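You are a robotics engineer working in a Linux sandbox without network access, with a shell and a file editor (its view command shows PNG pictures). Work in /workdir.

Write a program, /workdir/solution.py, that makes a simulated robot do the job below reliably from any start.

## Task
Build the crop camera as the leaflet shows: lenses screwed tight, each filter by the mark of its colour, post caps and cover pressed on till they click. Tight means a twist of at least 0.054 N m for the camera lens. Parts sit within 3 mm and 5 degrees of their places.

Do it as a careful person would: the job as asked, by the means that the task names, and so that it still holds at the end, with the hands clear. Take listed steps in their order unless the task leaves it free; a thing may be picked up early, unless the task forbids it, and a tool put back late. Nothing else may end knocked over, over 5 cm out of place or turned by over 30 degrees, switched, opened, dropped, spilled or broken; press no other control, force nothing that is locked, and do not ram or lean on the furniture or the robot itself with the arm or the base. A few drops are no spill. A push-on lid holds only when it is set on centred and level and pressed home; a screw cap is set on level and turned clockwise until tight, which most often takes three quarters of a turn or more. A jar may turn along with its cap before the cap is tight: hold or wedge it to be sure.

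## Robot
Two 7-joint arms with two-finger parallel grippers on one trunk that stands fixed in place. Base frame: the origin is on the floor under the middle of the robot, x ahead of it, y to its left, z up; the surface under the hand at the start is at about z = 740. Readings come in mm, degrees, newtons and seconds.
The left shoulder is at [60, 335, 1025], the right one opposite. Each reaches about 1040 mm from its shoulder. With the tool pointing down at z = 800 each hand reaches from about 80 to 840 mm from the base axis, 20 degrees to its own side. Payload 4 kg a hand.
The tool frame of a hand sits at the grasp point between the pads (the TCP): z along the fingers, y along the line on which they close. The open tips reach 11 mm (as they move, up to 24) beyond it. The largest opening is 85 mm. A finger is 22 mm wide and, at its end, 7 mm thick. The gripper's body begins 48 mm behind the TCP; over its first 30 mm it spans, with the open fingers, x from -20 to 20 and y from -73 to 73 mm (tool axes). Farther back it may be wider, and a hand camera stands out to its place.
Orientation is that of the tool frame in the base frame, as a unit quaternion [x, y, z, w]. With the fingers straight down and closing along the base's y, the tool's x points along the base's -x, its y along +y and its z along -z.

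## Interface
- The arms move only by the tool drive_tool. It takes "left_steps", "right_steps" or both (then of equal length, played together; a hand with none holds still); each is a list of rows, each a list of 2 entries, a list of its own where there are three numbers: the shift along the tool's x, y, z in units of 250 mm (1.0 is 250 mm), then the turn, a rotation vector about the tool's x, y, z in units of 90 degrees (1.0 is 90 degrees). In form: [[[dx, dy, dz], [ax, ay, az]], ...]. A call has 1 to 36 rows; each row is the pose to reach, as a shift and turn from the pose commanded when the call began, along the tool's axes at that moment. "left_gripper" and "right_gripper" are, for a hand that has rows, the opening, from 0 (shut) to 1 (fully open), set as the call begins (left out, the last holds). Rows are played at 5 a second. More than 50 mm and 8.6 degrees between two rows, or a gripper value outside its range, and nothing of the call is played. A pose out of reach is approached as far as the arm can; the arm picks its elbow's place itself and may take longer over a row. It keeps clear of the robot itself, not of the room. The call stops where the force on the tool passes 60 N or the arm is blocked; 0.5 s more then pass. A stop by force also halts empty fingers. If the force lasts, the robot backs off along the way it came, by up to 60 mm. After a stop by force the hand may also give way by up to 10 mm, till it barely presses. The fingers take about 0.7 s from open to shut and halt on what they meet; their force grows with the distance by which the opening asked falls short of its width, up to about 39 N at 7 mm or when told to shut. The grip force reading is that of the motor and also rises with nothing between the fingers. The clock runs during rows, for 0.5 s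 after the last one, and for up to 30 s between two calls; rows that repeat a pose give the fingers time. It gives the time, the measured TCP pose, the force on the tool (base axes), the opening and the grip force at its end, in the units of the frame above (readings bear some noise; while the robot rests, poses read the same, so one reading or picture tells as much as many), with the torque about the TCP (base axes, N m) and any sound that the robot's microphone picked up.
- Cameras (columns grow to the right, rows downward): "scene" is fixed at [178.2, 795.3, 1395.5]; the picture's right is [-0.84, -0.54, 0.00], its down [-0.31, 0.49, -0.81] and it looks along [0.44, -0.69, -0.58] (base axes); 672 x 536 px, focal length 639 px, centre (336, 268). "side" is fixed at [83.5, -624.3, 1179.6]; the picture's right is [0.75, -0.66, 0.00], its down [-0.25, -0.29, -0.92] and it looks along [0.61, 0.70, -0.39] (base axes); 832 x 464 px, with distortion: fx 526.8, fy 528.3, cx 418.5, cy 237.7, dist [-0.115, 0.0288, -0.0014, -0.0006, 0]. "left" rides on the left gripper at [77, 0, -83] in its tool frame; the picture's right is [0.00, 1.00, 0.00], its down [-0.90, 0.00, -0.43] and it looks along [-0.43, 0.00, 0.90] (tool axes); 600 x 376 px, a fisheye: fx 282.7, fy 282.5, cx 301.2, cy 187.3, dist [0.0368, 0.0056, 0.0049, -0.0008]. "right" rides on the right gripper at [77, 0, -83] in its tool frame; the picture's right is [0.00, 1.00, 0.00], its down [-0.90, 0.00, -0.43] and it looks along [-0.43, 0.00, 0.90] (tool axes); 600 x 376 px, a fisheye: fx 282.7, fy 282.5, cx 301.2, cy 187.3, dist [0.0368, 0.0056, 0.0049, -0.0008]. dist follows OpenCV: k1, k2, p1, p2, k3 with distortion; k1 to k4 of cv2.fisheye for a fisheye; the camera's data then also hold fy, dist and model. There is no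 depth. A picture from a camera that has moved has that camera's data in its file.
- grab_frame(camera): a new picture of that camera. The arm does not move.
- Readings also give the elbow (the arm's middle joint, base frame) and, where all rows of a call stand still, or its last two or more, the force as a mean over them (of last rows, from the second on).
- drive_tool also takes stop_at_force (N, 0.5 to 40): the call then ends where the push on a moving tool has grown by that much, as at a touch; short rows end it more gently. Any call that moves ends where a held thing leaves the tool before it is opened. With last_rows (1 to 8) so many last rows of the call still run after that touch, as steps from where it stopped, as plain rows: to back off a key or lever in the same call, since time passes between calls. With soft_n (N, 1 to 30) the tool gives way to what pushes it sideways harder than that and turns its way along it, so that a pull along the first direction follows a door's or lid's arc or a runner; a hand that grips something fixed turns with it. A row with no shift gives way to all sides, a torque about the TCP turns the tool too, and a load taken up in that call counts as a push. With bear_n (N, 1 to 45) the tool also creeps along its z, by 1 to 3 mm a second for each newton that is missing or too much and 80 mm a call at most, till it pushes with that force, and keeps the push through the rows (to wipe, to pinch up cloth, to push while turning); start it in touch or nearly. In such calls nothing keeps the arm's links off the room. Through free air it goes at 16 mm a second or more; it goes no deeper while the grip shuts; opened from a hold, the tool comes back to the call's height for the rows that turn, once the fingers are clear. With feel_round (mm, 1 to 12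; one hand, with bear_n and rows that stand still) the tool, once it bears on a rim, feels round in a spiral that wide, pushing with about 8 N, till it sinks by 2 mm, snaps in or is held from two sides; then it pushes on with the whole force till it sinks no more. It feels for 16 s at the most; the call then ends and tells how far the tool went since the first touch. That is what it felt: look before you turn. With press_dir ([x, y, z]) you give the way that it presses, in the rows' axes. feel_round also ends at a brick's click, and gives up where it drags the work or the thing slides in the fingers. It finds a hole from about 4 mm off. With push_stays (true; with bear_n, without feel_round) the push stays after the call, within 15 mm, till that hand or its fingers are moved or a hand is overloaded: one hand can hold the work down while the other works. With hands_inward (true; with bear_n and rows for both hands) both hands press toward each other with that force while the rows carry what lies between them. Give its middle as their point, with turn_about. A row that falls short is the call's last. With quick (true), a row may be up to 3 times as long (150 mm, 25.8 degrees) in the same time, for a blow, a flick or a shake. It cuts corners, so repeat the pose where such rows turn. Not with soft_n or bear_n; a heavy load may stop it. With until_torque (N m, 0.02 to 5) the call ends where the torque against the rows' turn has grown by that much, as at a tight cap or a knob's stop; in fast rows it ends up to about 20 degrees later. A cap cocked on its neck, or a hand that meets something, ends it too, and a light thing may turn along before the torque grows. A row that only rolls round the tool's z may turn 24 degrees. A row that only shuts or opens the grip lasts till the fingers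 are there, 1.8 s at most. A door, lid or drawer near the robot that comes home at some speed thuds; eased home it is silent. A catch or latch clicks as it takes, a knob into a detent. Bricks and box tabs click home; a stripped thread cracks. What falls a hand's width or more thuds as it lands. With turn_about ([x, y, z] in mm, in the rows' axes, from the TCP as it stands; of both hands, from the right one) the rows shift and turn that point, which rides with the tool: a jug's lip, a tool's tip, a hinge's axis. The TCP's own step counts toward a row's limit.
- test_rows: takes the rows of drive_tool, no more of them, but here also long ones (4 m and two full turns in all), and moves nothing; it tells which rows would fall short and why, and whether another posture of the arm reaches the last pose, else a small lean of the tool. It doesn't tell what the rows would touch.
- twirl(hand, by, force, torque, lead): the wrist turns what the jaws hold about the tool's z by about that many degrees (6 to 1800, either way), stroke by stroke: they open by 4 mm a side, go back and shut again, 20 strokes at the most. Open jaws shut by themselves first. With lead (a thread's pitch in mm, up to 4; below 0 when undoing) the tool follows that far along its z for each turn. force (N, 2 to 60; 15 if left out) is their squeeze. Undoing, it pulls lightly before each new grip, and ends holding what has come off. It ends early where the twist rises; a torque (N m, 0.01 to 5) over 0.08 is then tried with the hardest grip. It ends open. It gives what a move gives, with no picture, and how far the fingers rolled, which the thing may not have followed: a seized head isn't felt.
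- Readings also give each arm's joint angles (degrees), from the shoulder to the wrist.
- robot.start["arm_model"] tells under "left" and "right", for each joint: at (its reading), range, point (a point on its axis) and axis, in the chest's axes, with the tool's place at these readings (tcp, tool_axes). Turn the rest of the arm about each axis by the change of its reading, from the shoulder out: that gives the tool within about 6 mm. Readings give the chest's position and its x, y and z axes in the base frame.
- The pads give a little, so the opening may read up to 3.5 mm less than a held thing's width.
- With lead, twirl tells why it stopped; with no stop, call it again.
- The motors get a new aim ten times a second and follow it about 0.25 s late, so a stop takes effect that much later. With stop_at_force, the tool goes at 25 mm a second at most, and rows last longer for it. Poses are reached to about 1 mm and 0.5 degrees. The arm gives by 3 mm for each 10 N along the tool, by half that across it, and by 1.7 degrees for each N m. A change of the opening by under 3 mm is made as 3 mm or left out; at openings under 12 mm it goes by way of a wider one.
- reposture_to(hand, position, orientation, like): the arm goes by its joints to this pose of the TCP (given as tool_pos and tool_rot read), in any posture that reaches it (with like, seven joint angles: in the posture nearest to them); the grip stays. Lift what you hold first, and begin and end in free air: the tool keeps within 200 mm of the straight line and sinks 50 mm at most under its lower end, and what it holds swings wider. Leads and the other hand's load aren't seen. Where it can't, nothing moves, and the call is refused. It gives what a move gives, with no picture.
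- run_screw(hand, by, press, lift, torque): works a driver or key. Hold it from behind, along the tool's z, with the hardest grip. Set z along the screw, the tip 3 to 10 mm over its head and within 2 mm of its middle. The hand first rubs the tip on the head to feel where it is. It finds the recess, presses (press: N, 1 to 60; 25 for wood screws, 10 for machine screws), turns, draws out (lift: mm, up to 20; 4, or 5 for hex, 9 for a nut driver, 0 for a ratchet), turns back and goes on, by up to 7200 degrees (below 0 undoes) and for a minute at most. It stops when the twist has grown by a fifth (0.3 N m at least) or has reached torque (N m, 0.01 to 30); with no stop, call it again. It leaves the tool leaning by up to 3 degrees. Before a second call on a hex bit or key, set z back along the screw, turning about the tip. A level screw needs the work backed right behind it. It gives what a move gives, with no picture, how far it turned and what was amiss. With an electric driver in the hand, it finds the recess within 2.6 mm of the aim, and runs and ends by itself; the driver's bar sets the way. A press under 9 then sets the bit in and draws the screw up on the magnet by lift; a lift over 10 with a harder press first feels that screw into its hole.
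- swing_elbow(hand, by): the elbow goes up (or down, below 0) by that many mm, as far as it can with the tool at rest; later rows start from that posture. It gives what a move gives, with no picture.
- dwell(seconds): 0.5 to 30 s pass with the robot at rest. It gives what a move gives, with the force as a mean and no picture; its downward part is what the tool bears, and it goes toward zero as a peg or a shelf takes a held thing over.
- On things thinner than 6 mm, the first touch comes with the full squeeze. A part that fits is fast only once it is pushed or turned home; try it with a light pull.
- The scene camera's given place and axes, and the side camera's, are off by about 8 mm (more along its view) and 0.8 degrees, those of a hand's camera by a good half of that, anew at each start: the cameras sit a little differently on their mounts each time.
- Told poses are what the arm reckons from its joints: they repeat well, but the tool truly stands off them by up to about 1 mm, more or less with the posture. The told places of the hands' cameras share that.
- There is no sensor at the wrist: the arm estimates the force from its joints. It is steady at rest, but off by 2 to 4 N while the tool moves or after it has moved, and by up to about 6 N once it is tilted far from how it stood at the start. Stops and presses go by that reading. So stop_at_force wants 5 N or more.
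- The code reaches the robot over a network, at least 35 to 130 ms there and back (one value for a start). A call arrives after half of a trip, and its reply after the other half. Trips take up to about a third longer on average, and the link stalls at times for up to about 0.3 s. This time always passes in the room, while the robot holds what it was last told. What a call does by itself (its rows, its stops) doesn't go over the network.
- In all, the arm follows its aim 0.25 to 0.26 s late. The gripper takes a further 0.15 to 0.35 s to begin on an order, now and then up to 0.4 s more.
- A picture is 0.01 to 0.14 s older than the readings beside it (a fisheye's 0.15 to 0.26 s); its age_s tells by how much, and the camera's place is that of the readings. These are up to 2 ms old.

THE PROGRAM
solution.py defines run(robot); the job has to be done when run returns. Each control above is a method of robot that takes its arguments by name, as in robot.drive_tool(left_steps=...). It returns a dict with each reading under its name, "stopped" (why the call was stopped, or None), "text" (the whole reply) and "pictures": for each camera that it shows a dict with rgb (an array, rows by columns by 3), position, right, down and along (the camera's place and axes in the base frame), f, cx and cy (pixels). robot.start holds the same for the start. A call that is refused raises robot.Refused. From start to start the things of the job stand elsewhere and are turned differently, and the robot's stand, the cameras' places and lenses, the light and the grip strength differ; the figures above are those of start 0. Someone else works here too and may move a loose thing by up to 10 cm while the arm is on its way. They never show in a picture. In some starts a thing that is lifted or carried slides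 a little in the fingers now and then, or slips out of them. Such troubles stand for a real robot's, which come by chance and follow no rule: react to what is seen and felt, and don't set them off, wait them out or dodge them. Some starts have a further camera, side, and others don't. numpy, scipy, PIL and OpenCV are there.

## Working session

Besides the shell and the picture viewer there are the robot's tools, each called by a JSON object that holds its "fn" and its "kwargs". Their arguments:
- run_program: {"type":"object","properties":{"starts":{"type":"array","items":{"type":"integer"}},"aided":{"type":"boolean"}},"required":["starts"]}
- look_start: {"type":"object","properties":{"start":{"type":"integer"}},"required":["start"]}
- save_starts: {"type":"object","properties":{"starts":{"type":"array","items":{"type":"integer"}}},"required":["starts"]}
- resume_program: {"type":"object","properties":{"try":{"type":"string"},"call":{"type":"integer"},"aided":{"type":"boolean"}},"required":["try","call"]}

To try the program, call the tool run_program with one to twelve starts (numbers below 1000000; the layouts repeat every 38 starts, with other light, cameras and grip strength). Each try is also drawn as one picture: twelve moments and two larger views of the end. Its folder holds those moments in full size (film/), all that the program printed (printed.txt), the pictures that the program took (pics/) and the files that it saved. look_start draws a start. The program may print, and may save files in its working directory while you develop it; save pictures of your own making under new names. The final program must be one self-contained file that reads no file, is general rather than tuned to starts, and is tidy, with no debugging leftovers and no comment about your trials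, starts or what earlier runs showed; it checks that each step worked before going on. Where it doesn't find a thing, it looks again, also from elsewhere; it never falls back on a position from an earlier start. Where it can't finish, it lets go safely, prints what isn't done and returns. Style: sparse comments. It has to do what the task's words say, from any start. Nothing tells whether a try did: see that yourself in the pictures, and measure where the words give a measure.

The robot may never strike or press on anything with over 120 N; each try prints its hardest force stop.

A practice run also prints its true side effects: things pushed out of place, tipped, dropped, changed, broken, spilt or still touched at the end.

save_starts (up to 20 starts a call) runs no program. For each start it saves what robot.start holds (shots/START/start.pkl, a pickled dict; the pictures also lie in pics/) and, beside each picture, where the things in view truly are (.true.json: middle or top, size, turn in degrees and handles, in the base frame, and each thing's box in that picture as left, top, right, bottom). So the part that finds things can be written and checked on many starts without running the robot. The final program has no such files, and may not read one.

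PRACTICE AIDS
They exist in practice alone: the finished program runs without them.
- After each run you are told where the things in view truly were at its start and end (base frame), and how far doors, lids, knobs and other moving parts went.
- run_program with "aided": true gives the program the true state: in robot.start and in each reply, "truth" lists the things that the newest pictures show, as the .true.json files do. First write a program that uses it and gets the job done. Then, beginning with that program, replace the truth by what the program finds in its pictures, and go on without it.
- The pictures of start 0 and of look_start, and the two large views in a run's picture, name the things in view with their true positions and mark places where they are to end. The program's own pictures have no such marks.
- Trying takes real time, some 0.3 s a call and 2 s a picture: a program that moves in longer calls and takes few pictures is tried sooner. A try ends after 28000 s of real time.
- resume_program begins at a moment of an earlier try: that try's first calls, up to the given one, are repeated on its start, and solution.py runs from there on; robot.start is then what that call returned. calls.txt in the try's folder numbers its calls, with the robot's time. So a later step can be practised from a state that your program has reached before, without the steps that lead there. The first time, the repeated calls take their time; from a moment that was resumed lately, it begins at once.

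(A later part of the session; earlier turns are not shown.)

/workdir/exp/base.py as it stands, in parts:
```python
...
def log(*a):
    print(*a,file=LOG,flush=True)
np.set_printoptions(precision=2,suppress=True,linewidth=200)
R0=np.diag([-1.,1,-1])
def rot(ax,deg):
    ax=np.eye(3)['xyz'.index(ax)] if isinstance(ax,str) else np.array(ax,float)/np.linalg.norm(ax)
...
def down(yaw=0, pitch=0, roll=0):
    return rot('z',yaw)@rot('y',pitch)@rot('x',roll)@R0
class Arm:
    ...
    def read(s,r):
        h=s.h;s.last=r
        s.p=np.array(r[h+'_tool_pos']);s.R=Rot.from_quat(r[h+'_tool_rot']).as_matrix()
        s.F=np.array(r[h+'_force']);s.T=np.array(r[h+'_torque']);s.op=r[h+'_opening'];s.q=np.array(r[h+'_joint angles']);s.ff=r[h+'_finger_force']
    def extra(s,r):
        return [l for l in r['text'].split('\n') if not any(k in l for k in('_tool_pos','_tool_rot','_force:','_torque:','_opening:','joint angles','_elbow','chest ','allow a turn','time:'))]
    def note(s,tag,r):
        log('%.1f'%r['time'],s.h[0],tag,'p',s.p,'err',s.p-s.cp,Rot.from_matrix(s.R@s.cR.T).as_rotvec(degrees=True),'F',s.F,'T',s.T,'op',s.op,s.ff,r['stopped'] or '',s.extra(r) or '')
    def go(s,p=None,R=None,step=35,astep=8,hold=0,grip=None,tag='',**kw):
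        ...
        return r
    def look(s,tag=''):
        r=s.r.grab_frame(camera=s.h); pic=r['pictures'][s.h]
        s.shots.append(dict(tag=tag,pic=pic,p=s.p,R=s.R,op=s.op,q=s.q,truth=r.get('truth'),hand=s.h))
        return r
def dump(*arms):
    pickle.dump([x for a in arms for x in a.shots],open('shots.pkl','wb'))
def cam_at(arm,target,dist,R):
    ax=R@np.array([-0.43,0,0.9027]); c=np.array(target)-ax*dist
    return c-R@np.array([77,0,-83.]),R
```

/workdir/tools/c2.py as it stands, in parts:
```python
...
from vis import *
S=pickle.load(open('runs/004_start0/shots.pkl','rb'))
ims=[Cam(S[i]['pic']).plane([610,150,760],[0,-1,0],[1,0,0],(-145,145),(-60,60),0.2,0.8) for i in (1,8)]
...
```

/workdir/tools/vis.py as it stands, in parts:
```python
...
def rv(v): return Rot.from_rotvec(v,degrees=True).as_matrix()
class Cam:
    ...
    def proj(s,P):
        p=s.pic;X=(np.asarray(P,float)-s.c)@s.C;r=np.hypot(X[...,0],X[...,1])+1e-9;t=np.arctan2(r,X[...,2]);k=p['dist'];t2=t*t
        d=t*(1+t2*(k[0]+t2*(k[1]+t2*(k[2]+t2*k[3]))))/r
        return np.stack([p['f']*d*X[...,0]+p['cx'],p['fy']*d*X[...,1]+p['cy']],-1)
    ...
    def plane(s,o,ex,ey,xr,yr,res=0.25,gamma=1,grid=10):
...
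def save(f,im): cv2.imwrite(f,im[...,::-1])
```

View /workdir/v/a.png

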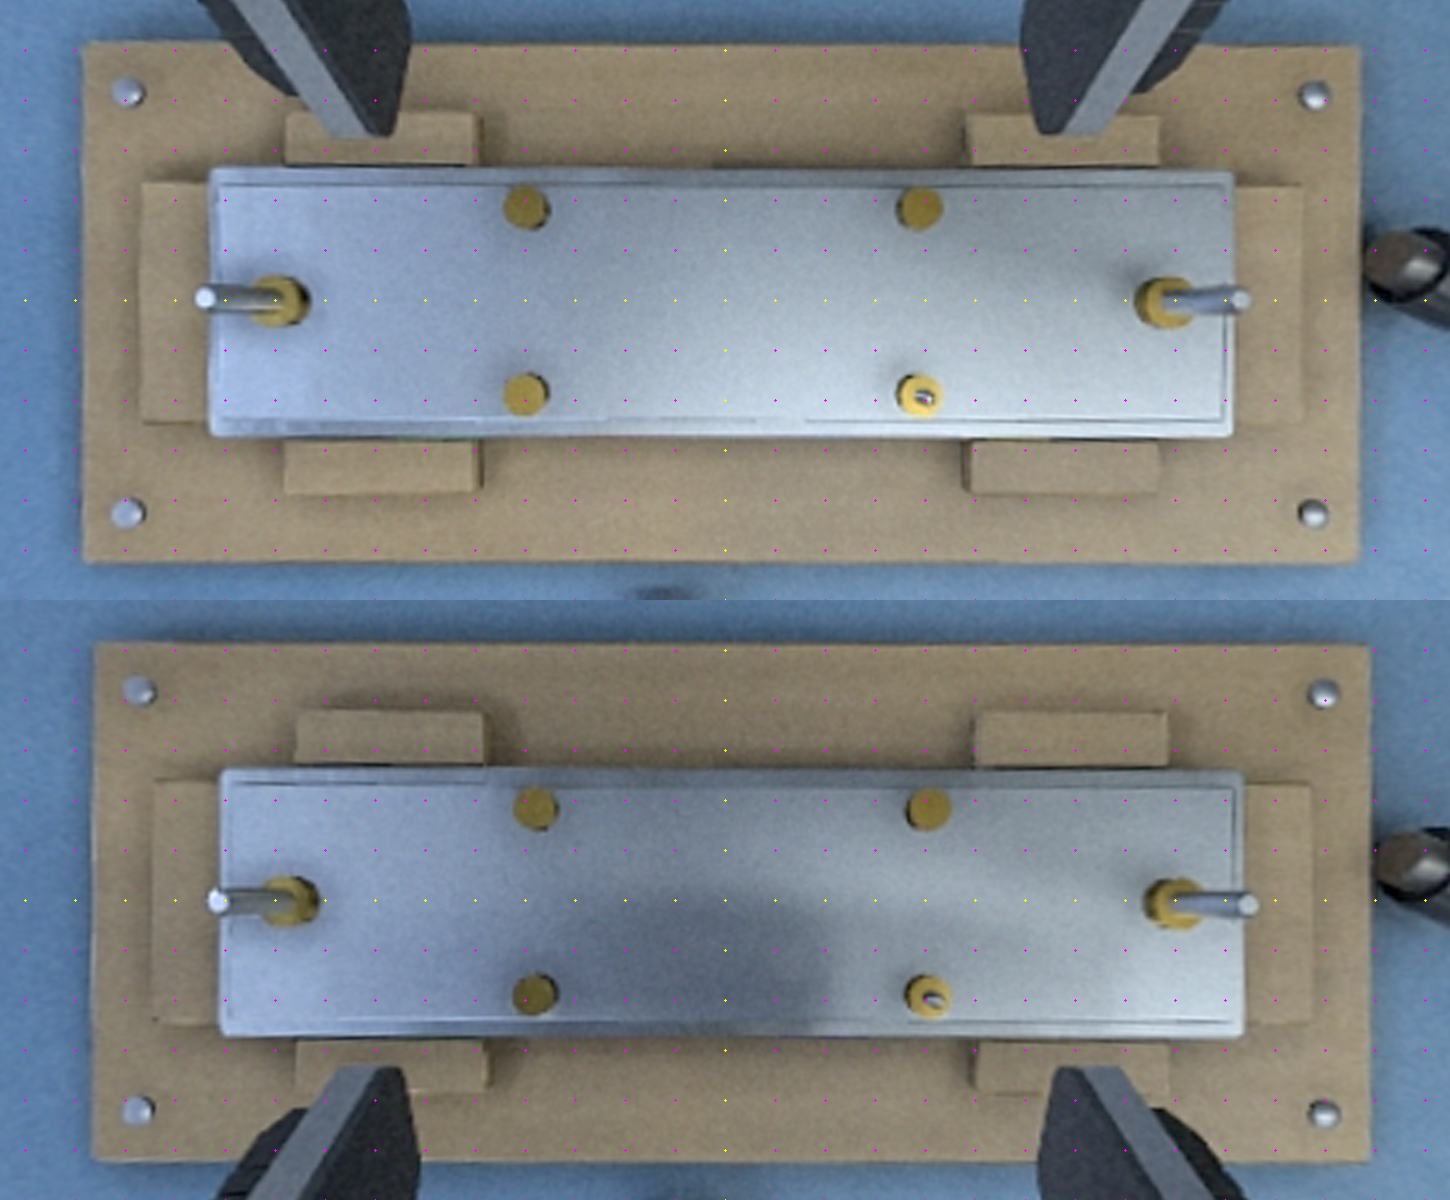

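```bash
cd /workdir; cat >> tools/vis.py <<'E'
from scipy.ndimage import map_coordinates
def rect(l,w,step=6,cx=0,cy=0,cut=1.5):
    P=[];N=[]
    for n,a,b in(((1,0),l,w),((-1,0),l,w),((0,1),w,l),((0,-1),w,l)):
        n=np.array(n,float);t=np.array([-n[1],n[0]])
        for f in np.linspace(-1,1,max(2,int(round(b/step)))): P.append(n*a/2+t*f*(b/2-cut));N.append(n)
    return np.array(P)+[cx,cy],np.array(N)
def circ(r,cx=0,cy=0,n=20):
    a=np.arange(n)*2*np.pi/n;N=np.c_[np.cos(a),np.sin(a)];return N*r+[cx,cy],N
def edge(o,z):
    P,N=o;return np.c_[P,np.full(len(P),z)],np.c_[-N[:,1],N[:,0],np.zeros(len(P))]
def sil(o,z0,z1,eye):
    P,N=o;front=((eye[:2]-P)*N).sum(1)>0
    return np.c_[P,np.where(front,z0,z1)],np.c_[-N[:,1],N[:,0],np.zeros(len(P))]
def search(cam,P,T,W,reach):
    uv=cam.proj(P);t=cam.proj(P+0.1*T)-uv;t/=np.linalg.norm(t,axis=1)[:,None]+1e-12
    n=np.c_[-t[:,1],t[:,0]]
    s=np.arange(-reach-1,reach+1.01,0.5)
    prof=0
    if not hasattr(cam,'f32'): cam.f32=cv2.GaussianBlur(cam.img.astype(np.float32),(0,0),0.6)
    for k in(-1,0,1):
        g=(uv[:,None]+s[None,:,None]*n[:,None]+k*t[:,None]).astype(np.float32)
        prof=prof+cv2.remap(cam.f32,g[...,0],g[...,1],cv2.INTER_LINEAR)/3
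    d=prof[:,:-2]-prof[:,2:]
    g=np.where((W!=0).any(1)[:,None],(d*W[:,None]).sum(2),np.linalg.norm(d,axis=2))
    s=s[1:-1];i=np.argmax(g[:,1:-1]*(1-0.4*(s[1:-1]/reach)**2),1)+1;k=np.arange(len(P))
    for _ in range(2): i=np.clip(i+(g[k,i+1]>g[k,i])-(g[k,i-1]>g[k,i]),1,len(s)-2)
    a,b,c=g[k,i-1],g[k,i],g[k,i+1]
    off=s[i]+0.5*np.clip(0.5*(a-c)/np.minimum(a-2*b+c,-1e-6),-1,1)
    h,w=cam.img.shape[:2]
    ok=(b>4)&(b>=a)&(b>=c)&(uv[:,0]>4)&(uv[:,0]<w-5)&(uv[:,1]>4)&(uv[:,1]<h-5)
    return uv+off[:,None]*n,n,ok,b
def fit(model,nv,x0,sig,reaches=(8,6,4,3,2,2,2),full=False):
    x=np.array(x0,float);x0=x.copy();sig=np.array(sig,float)
    for reach in reaches:
        H=np.diag(1/sig**2);g=(x0-x)/sig**2;Js=[];rs=[];out=[]
        for v in range(nv):
            cam,P,T,W=model(x,v);q,n,ok,b=search(cam,P,T,W,reach);uv=cam.proj(P)
            J=np.zeros((len(P),len(x)))
            for j in range(len(x)):
                y=x.copy();y[j]+=1e-4;c2,P2,_,_=model(y,v);J[:,j]=((c2.proj(P2)-uv)*n).sum(1)/1e-4
            ok&=np.abs(J).max(1)<200
            r=((q-uv)*n).sum(1);Js.append(J[ok]);rs.append(r[ok]);out.append((cam,uv,q,ok,r))
        J=np.vstack(Js);r=np.concatenate(rs);dx=np.zeros(len(x))
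        for c in(reach,reach/2,reach/3,reach/4,reach/4):
            w=1/(1+((r-J@dx)/c)**2)**2*4
            dx=np.linalg.solve(H+J.T@(J*w[:,None]),g+J.T@(w*r))
        x+=dx
    return x,out,np.sqrt(np.diag(np.linalg.inv(H+J.T@(J*w[:,None]))))
def draw(o,sc=3,box=None,gamma=0.8):
    cam,uv,q,ok,r=o;im=cv2.resize(((cam.img/255.)**gamma*255).astype(np.uint8),None,fx=sc,fy=sc,interpolation=cv2.INTER_CUBIC)
    for a,k,e in zip(uv,ok,r): cv2.circle(im,tuple(np.round((a+.5)*sc-.5).astype(int)),1,(0,255,0) if k and abs(e)<0.7 else (255,0,0),-1)
    if box is None:
        lo=np.maximum(uv.min(0)-12,0);hi=uv.max(0)+12;box=(*lo,*hi)
    l,t,rr,b=[int(v*sc) for v in box];return im[t:b,l:rr]
def tile(ims,cols):
    h=max(i.shape[0] for i in ims);w=max(i.shape[1] for i in ims);W=np.zeros((h*((len(ims)+cols-1)//cols),w*cols,3),np.uint8)
    for k,i in enumerate(ims): W[k//cols*h:k//cols*h+i.shape[0],k%cols*w:k%cols*w+i.shape[1]]=i
    return W
def cat(parts,R,t):
    P=np.vstack([p[0][0] for p in parts]);T=np.vstack([p[0][1] for p in parts]);W=np.vstack([np.tile(p[1],(len(p[0][0]),1)) for p in parts]).astype(float)
    return P@R.T+t,T@R.T,W
WARM=np.array([.7,0,-.7]);ANY=np.zeros(3);LUM=np.ones(3)/1.73;GREEN=np.array([-.4,.8,-.4])
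NOM=rv([0,0,90])@rv([-25.5,0,0])
E
cat > tools/c3.py <<'E'
import sys;sys.path.insert(0,'tools')
from vis import *
S=pickle.load(open('runs/004_start0/shots.pkl','rb'))
V=[s for s in S if s['tag']=='jig' and s['hand']=='left']
V=V[:1]+V[2:]
for mode in('cam','tool'):
  base=[Cam(s['pic']) for s in V]
  if mode=='tool':
    for b,s in zip(base,V): b.c=s['p']+b.C@NOM.T@np.array([77,0,-83.])
  import copy
  def model(x,v):
    cam=copy.copy(base[v]);cam.c=base[v].c+base[v].C@x[:3];cam.C=base[v].C@rv(x[3:6])
    R=rv([0,0,x[9]]);t=x[6:9];eye=R.T@(cam.c-t);g=x[10:]
    parts=[(sil(rect(g[0],g[1],6,cut=4),-9,0,eye),WARM),(sil(rect(g[2],g[3],6,cut=3),g[4],g[5],eye),-WARM)]
    for a in(-1,1):
        parts.append((sil(circ(g[6],a*g[7],0),g[8],g[9],eye),WARM))
        for b in(-1,1):
            parts.append((sil(circ(g[10],a*g[11],b*g[12]),g[8],g[9],eye),WARM))
            parts.append((edge(circ(g[13],a*g[14],b*g[15]),g[16]),-WARM))
    return (cam,*cat(parts,R,t))
  x0=[0]*6+[610,150,749,-90]+[274,112,206,54,0,9,5,87,10,14,4.3,39,18.5,3,127,45,1]
  sig=[3]*3+[.5]*3+[5,5,5,1]+[5,5,2,2,2,3,1,2,3,3,1,2,2,1,3,3,1]
  x,out,sd=fit(model,len(V),x0,sig)
  print(mode,x[:6],x[6:10],x[10:],'\n',sd,np.array([np.median(np.abs(o[4][o[3]])) for o in out]))
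save('v/a.png',tile([draw(out[i],2.4) for i in(0,1,2,7)],2))
E
python3 tools/c3.py
```

```text
cam [-0.37  0.01  3.34  0.02 -0.11  0.02] [609.56 149.72 747.66 -90.19] [269.19 109.55 206.07  54.16   8.49   8.13   4.87  85.96  12.65  16.89   3.67  37.94  17.99   2.83 123.88  43.92   1.64] 
 [0.09 0.07 0.39 0.02 0.02 0.04 0.01 0.01 0.08 0.05 0.56 0.23 0.43 0.13 0.13 0.09 0.03 0.18 0.11 0.1  0.02 0.08 0.04 0.02 0.26 0.09 0.09] [0.21 0.23 0.3  0.22 0.22 0.16 0.2  0.2  0.2  0.26]
tool [-0.41  0.08  3.31  0.01 -0.1   0.07] [609.89 149.86 748.14 -90.24] [269.2  109.59 206.08  54.2    8.51   8.11   4.84  86.    12.42  16.81   3.66  37.95  17.99   2.83 123.88  43.92   1.61] 
 [0.09 0.07 0.39 0.02 0.02 0.04 0.01 0.01 0.08 0.05 0.56 0.23 0.44 0.13 0.13 0.09 0.03 0.18 0.11 0.1  0.02 0.08 0.04 0.02 0.26 0.1  0.08] [0.18 0.24 0.16 0.17 0.17 0.18 0.27 0.21 0.25 0.28]
```

View /workdir/v/a.png

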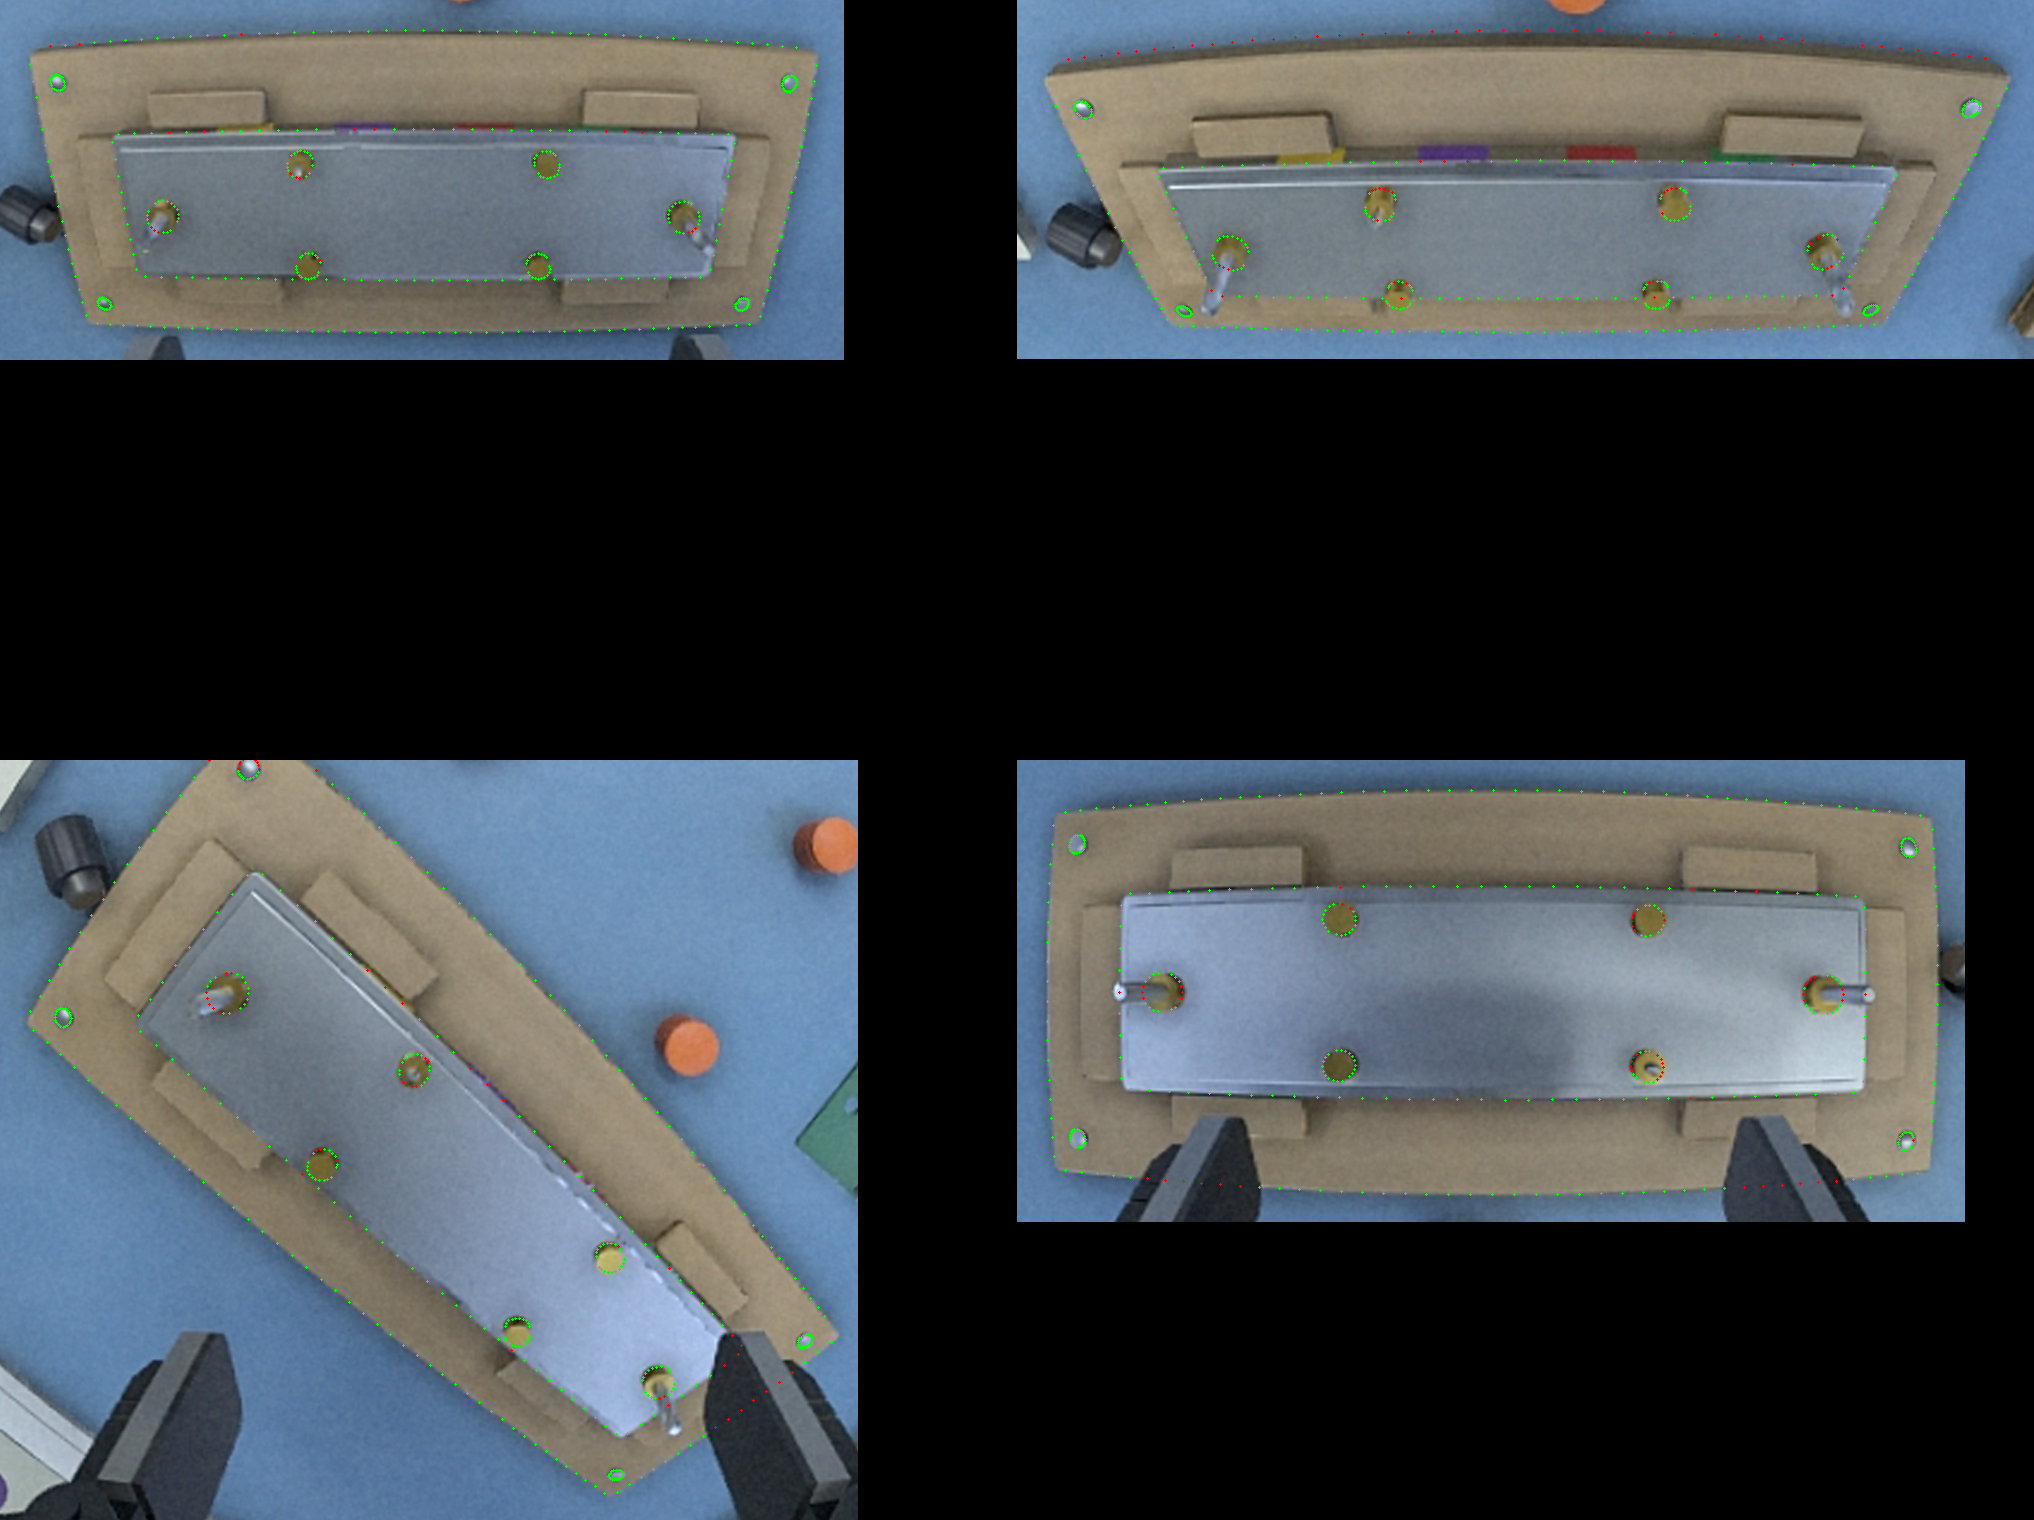

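```bash
cd /workdir; cat > tools/c4.py <<'E'
import sys;sys.path.insert(0,'tools')
from vis import *
import copy
S=pickle.load(open('runs/004_start0/shots.pkl','rb'))
def jig():
    parts=[(edge(rect(269.3,109.4,5,cut=4),0),WARM),(edge(rect(206,54,5,cut=3),8),-WARM)]
    for a in(-1,1):
        for b in(-1,1):
            parts.append((edge(circ(2.85,a*124,b*44,12),1.5),-WARM))
    return parts
for hand in('left','right'):
  V=[s for s in S if s['tag']=='jig' and s['hand']==hand]
  base=[Cam(s['pic']) for s in V];rows=[]
  for v,s in enumerate(V):
    def model(x,_):
        cam=copy.copy(base[v]);cam.c=base[v].c+x[:3];cam.C=rv(x[3:6])@base[v].C
        return (cam,*cat(jig(),rv([0,0,-90]),np.array([610,150,749.])))
    x,out,sd=fit(model,1,[0]*6,[5]*3+[1]*3,(14,10,8,6,4,3,2,2,2))
    b=base[v];ct=s['p']+b.C@NOM.T@np.array([77,0,-83.]);cam=out[0][0]
    rows.append((cam,b,ct))
    print(hand[0],v,'cam',b.C.T@x[:3],'tool',b.C.T@(cam.c-ct),'rot',b.C.T@x[3:],sd[:3],np.median(np.abs(out[0][4][out[0][3]])).round(2))
  for mode in(0,1):
    def res(y):
        o=[]
        for cam,b,ct in rows:
            c=(ct if mode else b.c)+b.C@y[:3];C=b.C@rv(y[3:6])
            J=np.array([610,150,749.]);rel=cam.C.T@(J-cam.c)
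            o.append(np.r_[c+C@rel-J-y[6:9],3*(Rot.from_matrix(C@cam.C.T).as_rotvec(degrees=True)-y[9:12])])
        return np.r_[np.ravel(o),y[:6]*.05]
    r=least_squares(res,np.zeros(12));print(mode,r.x,r.fun[:-6].reshape(-1,6).std(0))
E
python3 tools/c4.py
cat > tools/c2.py <<'E'
import sys;sys.path.insert(0,'tools')
from vis import *
S=pickle.load(open('runs/004_start0/shots.pkl','rb'))
he=np.array([-0.4,0.05,3.0,0,-0.1,0.05])
R=rv([0,0,-79])
ims=[Cam(S[i]['pic'],he).plane([489,300,742],R[:,0],R[:,1],(-110,110),(-30,30),0.18,0.8) for i in (20,)]
R=rv([0,0,-140])@rv([0,4.5,0])
ims+=[Cam(S[i]['pic'],he).plane([703,432,756],R[:,0],R[:,1],(-110,110),(-22,22),0.18,0.5) for i in (22,25,26)]
save('v/a.png',np.vstack(ims))
E
python3 tools/c2.py
```

```text
l 0 cam [-0.44  1.06  2.29] tool [-0.68  0.55  2.56] rot [ 0.03 -0.02 -0.12] [0.36 0.61 0.2 ] 0.19
l 1 cam [0.1  0.37 2.26] tool [-0.14  0.13  2.43] rot [-0.01 -0.2  -0.1 ] [0.33 0.35 0.06] 0.17
l 2 cam [0.41 9.96 5.86] tool [0.33 9.46 6.  ] rot [ 2.04 -0.2  -0.16] [0.17 0.54 0.26] 0.33
l 3 cam [-1.2   0.64  2.45] tool [-0.89  0.49  2.8 ] rot [ 0.03  0.02 -0.12] [0.33 0.33 0.22] 0.15
l 4 cam [-0.82  0.6   2.66] tool [-0.62  0.48  2.84] rot [-0.01 -0.05 -0.22] [0.4  0.27 0.17] 0.12
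l 5 cam [-0.96  0.84  2.22] tool [-0.57  0.7   2.68] rot [ 0.14 -0.11 -0.15] [0.44 0.4  0.07] 0.16
l 6 cam [-1.24 -0.12  2.55] tool [-0.92 -0.19  2.93] rot [-0.12  0.04 -0.13] [0.35 0.34 0.24] 0.14
l 7 cam [-0.77 -0.5   1.9 ] tool [-0.64 -0.12  2.28] rot [-0.17 -0.04 -0.14] [0.27 0.47 0.15] 0.16
l 8 cam [-0.77  0.1   2.08] tool [-0.71  0.57  2.58] rot [ 0.17 -0.11 -0.11] [0.34 0.35 0.06] 0.17
l 9 cam [-0.9  -0.53  2.24] tool [-0.96 -0.19  2.66] rot [-0.14 -0.01 -0.18] [0.36 0.35 0.25] 0.19
l 10 cam [-0.5   0.13  2.57] tool [-0.87  0.1   3.02] rot [-0.09  0.1  -0.12] [0.4  0.26 0.17] 0.12
0 [-0.24 -0.    5.52  0.17 -0.15  0.05 -0.63 -0.27 -3.23  0.02 -0.19 -0.22] [0.66 0.38 0.24 0.44 1.67 0.16]
1 [-0.22  0.09  5.54  0.17 -0.15  0.05 -0.31 -0.13 -2.86  0.02 -0.19 -0.22] [0.66 0.33 0.28 0.44 1.67 0.16]
r 0 cam [3.03 0.01 2.  ] tool [3.99 1.22 1.21] rot [0.64 0.14 0.12] [0.33 0.53 0.18] 0.3
r 1 cam [2.5  8.43 6.86] tool [ 3.39 10.42  6.78] rot [2.68 0.34 0.21] [0.12 0.76 0.29] 0.29
r 2 cam [ 3.52 -1.35  2.43] tool [ 4.46 -0.84  1.02] rot [ 0.29 -0.    0.01] [0.33 0.34 0.23] 0.17
r 3 cam [-1.27  4.74  6.55] tool [-0.76  6.16  6.77] rot [1.97 0.44 1.03] [0.13 0.35 0.32] 0.2
0 [-0.64 -5.48  6.49  0.36  0.92  0.8  -2.44 -0.07 -5.59  0.87 -1.18  0.02] [0.33 0.86 0.32 0.24 2.3  1.02]
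1 [-0.61 -5.38  6.62  0.32  0.95  0.77 -2.86 -0.89 -6.99  0.87 -1.23  0.06] [0.42 0.91 0.43 0.25 2.31 1.02]
```

View /workdir/v/a.png

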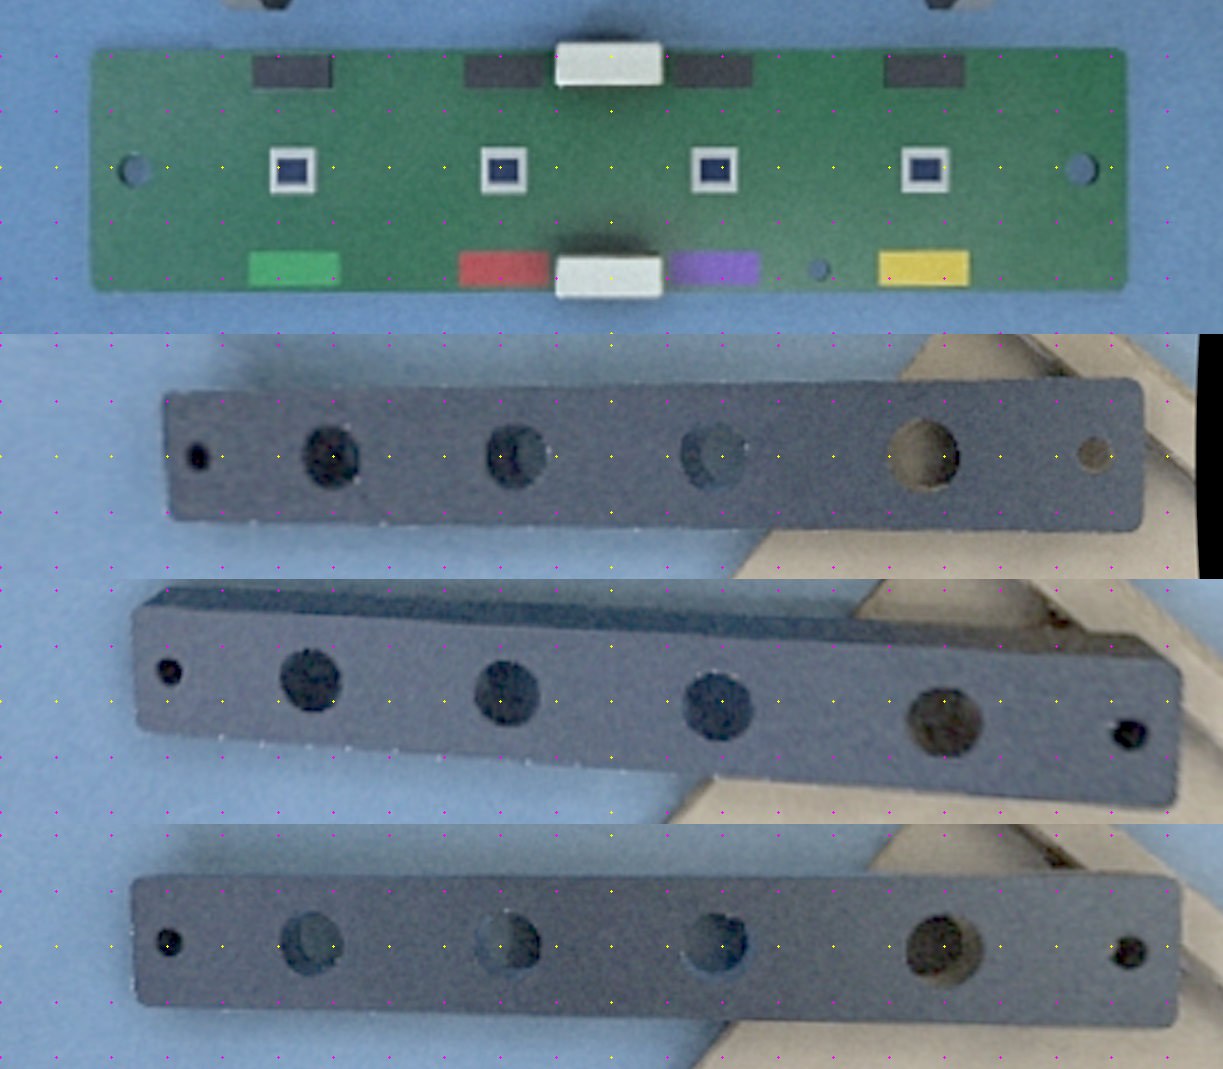

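```bash
cd /workdir; cat > tools/c5.py <<'E'
import sys;sys.path.insert(0,'tools')
from vis import *
import copy
S=pickle.load(open('runs/004_start0/shots.pkl','rb'))
def line(a,b,n):
    a,b=np.array(a,float),np.array(b,float);return a+np.linspace(.08,.92,n)[:,None]*(b-a),np.tile((b-a)/np.linalg.norm(b-a),(n,1))
ims=[]
for hand,he in(('left',[-0.75,0.25,2.65,0,-0.05,-0.15]),('right',[4.3,-.5,1.1,0.35,0.05,0.05])):
  V=[s for s in S if s['tag']=='fing' and s['hand']==hand]
  for s in V:
    w=s['op'];tip=11+np.sqrt(57.5**2-(w/2-5.5)**2)-44
    cam=Cam(s['pic'],np.array(he),(np.array([77,0,-83.]),NOM))
    def model(x,_):
        parts=[];h,zt,xn,xf,th,y0=x
        for sg in(-1,1):
            parts+=[(line([xn,y0+sg*h,zt-30],[xn,y0+sg*h,zt],10),ANY),(line([xn,y0+sg*(h+th),zt-12],[xn,y0+sg*(h+th),zt],6),ANY),(line([xn,y0+sg*h,zt],[xn,y0+sg*(h+th),zt],4),ANY)]
            if w>5: parts+=[(line([xf,y0+sg*h,zt],[xn,y0+sg*h,zt],8),ANY),(line([xf,y0+sg*h,zt-30],[xf,y0+sg*h,zt],10),ANY)]
        return (cam,*cat(parts,np.eye(3),np.zeros(3)))
    x,out,sd=fit(model,1,[w/2,tip,11,-11,7,0],[0.1,2,1,1,1,2],(5,4,3,3,2,2))
    print(hand[0],w,round(tip,1),x,sd)
    if hand=='left' and w in(85.1,26.5,44.4,0): ims.append(draw(out[0],2,(150,180,450,376),0.6))
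save('v/a.png',tile(ims,2))
E
python3 tools/c5.py
```

```text
l 85.1 11.0 [ 42.6   10.39  13.43 -10.66   4.85   0.01] [0.1  0.26 0.16 0.22 0.12 0.03]
l 60.5 18.9 [ 30.31  18.96  13.87 -11.17   4.86  -0.02] [0.09 0.35 0.21 0.3  0.13 0.03]
l 44.4 22.0 [ 22.3   21.86  14.76 -11.3    4.73  -0.04] [0.09 0.52 0.28 0.39 0.13 0.03]
l 26.5 24.0 [ 13.23  24.01  10.78 -11.12   6.69  -0.01] [0.08 0.66 0.4  0.55 0.12 0.03]
l 18.4 24.4 [  9.18  22.01  10.2  -11.31   6.76  -0.02] [0.06 0.79 0.5  0.67 0.11 0.03]
l 0.0 24.2 [ -0.    21.91  10.07 -11.     6.81  -1.05] [0.04 1.23 0.79 1.   0.14 0.04]
r 85.1 11.0 [ 42.59  10.67  12.98 -10.9    5.02   0.75] [0.1  0.28 0.17 0.23 0.13 0.04]
r 60.0 19.0 [ 30.07  18.36  13.78 -10.79   4.85   0.71] [0.09 0.4  0.24 0.31 0.15 0.04]
r 43.9 22.1 [ 22.    18.86  10.71 -10.4    6.74   0.66] [0.09 0.51 0.32 0.39 0.12 0.04]
r 26.0 24.0 [ 13.04  21.73  10.06 -10.33   6.88   0.62] [0.08 0.7  0.45 0.56 0.12 0.04]
r 17.9 24.4 [  9.06  21.61  10.5  -10.32   6.68   0.62] [0.06 0.78 0.5  0.66 0.11 0.04]
r 0.0 24.2 [ -0.    21.72  10.   -11.     6.65  -0.31] [0.04 1.22 0.79 1.   0.13 0.07]
```

View /workdir/v/a.png

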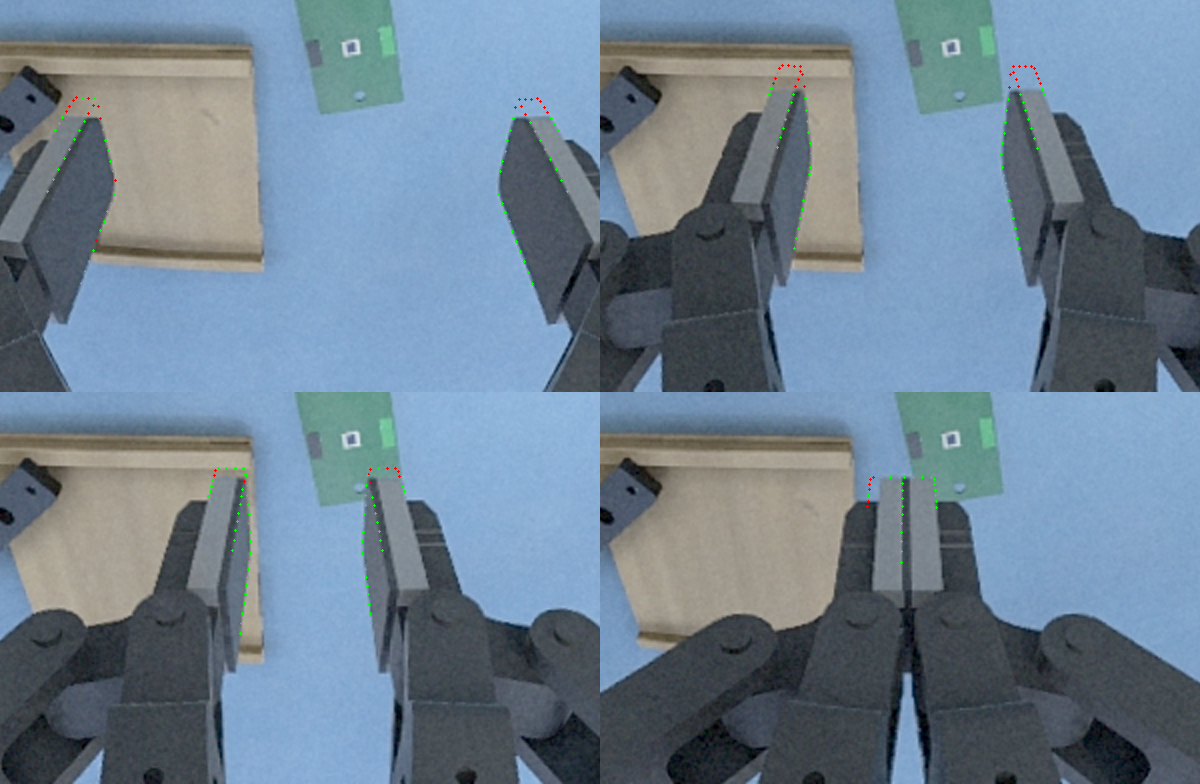

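```bash
cd /workdir; python3 - <<'E'
s=open('exp/base.py').read()
s=s.replace("""'_elbow','chest ',""","""'_elbow','chest ','mean force','finger_force',""")
s=s.replace("""log('%.1f'%r['time'],s.h[0],tag,'p',s.p,'err',s.p-s.cp,Rot.from_matrix(s.R@s.cR.T).as_rotvec(degrees=True),'F',s.F,'T',s.T,'op',s.op,s.ff,r['stopped'] or '',s.extra(r) or '')""",
"""global N;N+=1
        f=lambda v,k=1:','.join('%.*f'%(k,a) for a in v)
        log('#%d'%N,s.h[0],tag,'p',f(s.p),'e',f(s.p-s.cp),'F',f(s.F),'T',f(s.T,2),'op',s.op,s.ff,r['stopped'] or '',s.extra(r) or '')""")
s=s.replace("R0=np.diag","N=0\nR0=np.diag")
s=s.replace("""    def look(s,tag=''):
""","""    def look(s,tag='',name=None):
        global N;N+=1
""")
s=s.replace("""hand=s.h))
""","""hand=s.h))
        if name:
            ts=[t for t in r.get('truth',[]) if name in t['name']] if isinstance(r.get('truth'),list) else r.get('truth')
            ts=sorted(ts,key=lambda t:np.linalg.norm(np.array(t['centre'])-s.p))[:1]
            log('   look',len(s.shots)-1,tag,[(t['centre'],t['yaw'],t['tilt'],t['foot_top_z']) for t in ts])
""")
open('exp/base.py','w').write(s)
E
cat > exp/e2.py <<'E'
def run(robot):
    L,R=Arm(robot,'left'),Arm(robot,'right')
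    try:
        L.go([400,120,800],down(45),grip=0)
        for op,z in((0,768),(18,768),(44,766),(85,755)):
            L.go([400,120,z],grip=op,hold=4)
            L.go([400,120,z-12],step=0.7,stop_at_force=5,tag='touch')
            L.go([400,120,780])
        L.go([489,300,820],down(101),grip=60)
        L.go([489,300,762],hold=1); L.look('pre','board')
        L.go(grip=0,hold=5,tag='grip'); L.look('held','board')
        L.go([489,300,830]); L.look('lifted','board')
        L.go([610,150,830],down(90));L.go([610,150,812],hold=2); L.look('over','board')
        L.go([610,150,784],step=1.5,stop_at_force=6,tag='lower'); L.look('down','board')
        L.go(grip=56,hold=4); L.go([610,150,840]); L.look('placed','board')
        a=np.radians(-140);u=np.array([np.cos(a),np.sin(a),0]);c=np.array([703,432,751.])+u*25
        L.go([c[0],c[1],840],down(40),grip=42)
        L.go([c[0],c[1],773],down(40,5),hold=1); L.look('pre','mount')
        L.go(grip=0,hold=5,tag='grip'); L.look('held','mount')
        L.go([c[0],c[1],840],down(40)); L.look('lifted','mount')
        L.go([610,125,840],down(90));L.go([610,125,815],hold=2); L.look('over','mount')
        L.go([610,125,786],step=1.5,stop_at_force=6,tag='lower'); L.look('down','mount')
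        L.go(grip=36,hold=4); L.go([610,150,840]); L.look('placed','mount')
        for c,y in(((536,161),236),((468,145),64)):
            L.go([*c,830],down(90),grip=32);L.go([*c,766],hold=1);L.look('pre','cap')
            L.go(grip=0,hold=5,tag='grip');L.go([*c,830]);L.look('lifted','cap')
            L.go([610,y,830]);L.go([610,y,815],hold=2);L.look('over','cap')
            L.go([610,y,798],step=0.7,stop_at_force=6,tag='lower'); L.look('down','cap')
            for k in range(6):
                L.go(L.cp-[0,0,2],step=0.7,hold=2,tag='press')
                if 'click' in L.last['text'] or abs(L.F[2])>40: break
            L.look('pressed','cap')
            L.go(grip=30,hold=4); L.go([610,y,840]); L.look('placed','cap')
    finally: dump(L,R)
E
cat exp/base.py exp/e2.py > solution.py
```

```text
(no output)
```

{"fn": "run_program", "kwargs": {"starts": [0], "aided": true}}

```text
start 0: the program ran to its end; ended at 109 s after 85 calls; force stops 0; side effects: none; picture: runs/005_start0/film.png
truly, at the start (base frame, mm): four-sensor board middle [489.0, 300.0, 745.0], turned -79.0 degrees; lens mount middle [703.0, 432.0, 751.0], turned -140.0 degrees; band filter middle [383.0, -147.0, 746.0], turned -127.0 degrees; band filter middle [513.0, 54.0, 746.0], turned 7.0 degrees; band filter middle [413.0, -228.0, 746.0], turned -161.0 degrees; band filter middle [468.0, -50.0, 746.0], turned -84.0 degrees; camera lens middle [616.0, 3.0, 751.0], turned -66.0 degrees; camera lens middle [659.0, -113.0, 749.0], turned -122.0 degrees; camera lens middle [610.0, -148.0, 754.0], turned -90.0 degrees; camera lens middle [534.0, -74.0, 749.0], turned -120.0 degrees; post cap middle [536.0, 161.0, 747.0], turned 108.0 degrees; post cap middle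 [468.0, 145.0, 747.0], turned 137.0 degrees; camera cover middle [836.0, -173.0, 762.0], turned 107.0 degrees; camera back middle [610.0, 150.0, 767.0], turned -90.0 degrees
truly, at the end (base frame, mm): four-sensor board middle [611.0, 150.0, 770.0], turned -90.0 degrees; lens mount middle [614.0, 150.0, 782.0], turned -88.0 degrees; band filter middle [383.0, -147.0, 746.0], turned -127.0 degrees; band filter middle [513.0, 54.0, 746.0], turned 7.0 degrees; band filter middle [413.0, -228.0, 746.0], turned -161.0 degrees; band filter middle [468.0, -50.0, 746.0], turned -84.0 degrees; camera lens middle [616.0, 3.0, 751.0], turned -66.0 degrees; camera lens middle [659.0, -113.0, 749.0], turned -122.0 degrees; camera lens middle [610.0, -148.0, 754.0], turned -90.0 degrees; camera lens middle [534.0, -74.0, 749.0], turned -120.0 degrees; post cap middle [787.0, 254.0, 747.0], turned 43.0 degrees; post cap middle [612.0, 64.0, 803.0], turned 137.0 degrees; camera cover middle [836.0, -173.0, 762.0], turned 107.0 degrees; camera back middle [610.0, 149.0, 767.0], turned -90.0 degrees; camera leaflet middle [903.0, 208.0, 873.0], turned -92.0 degrees
```

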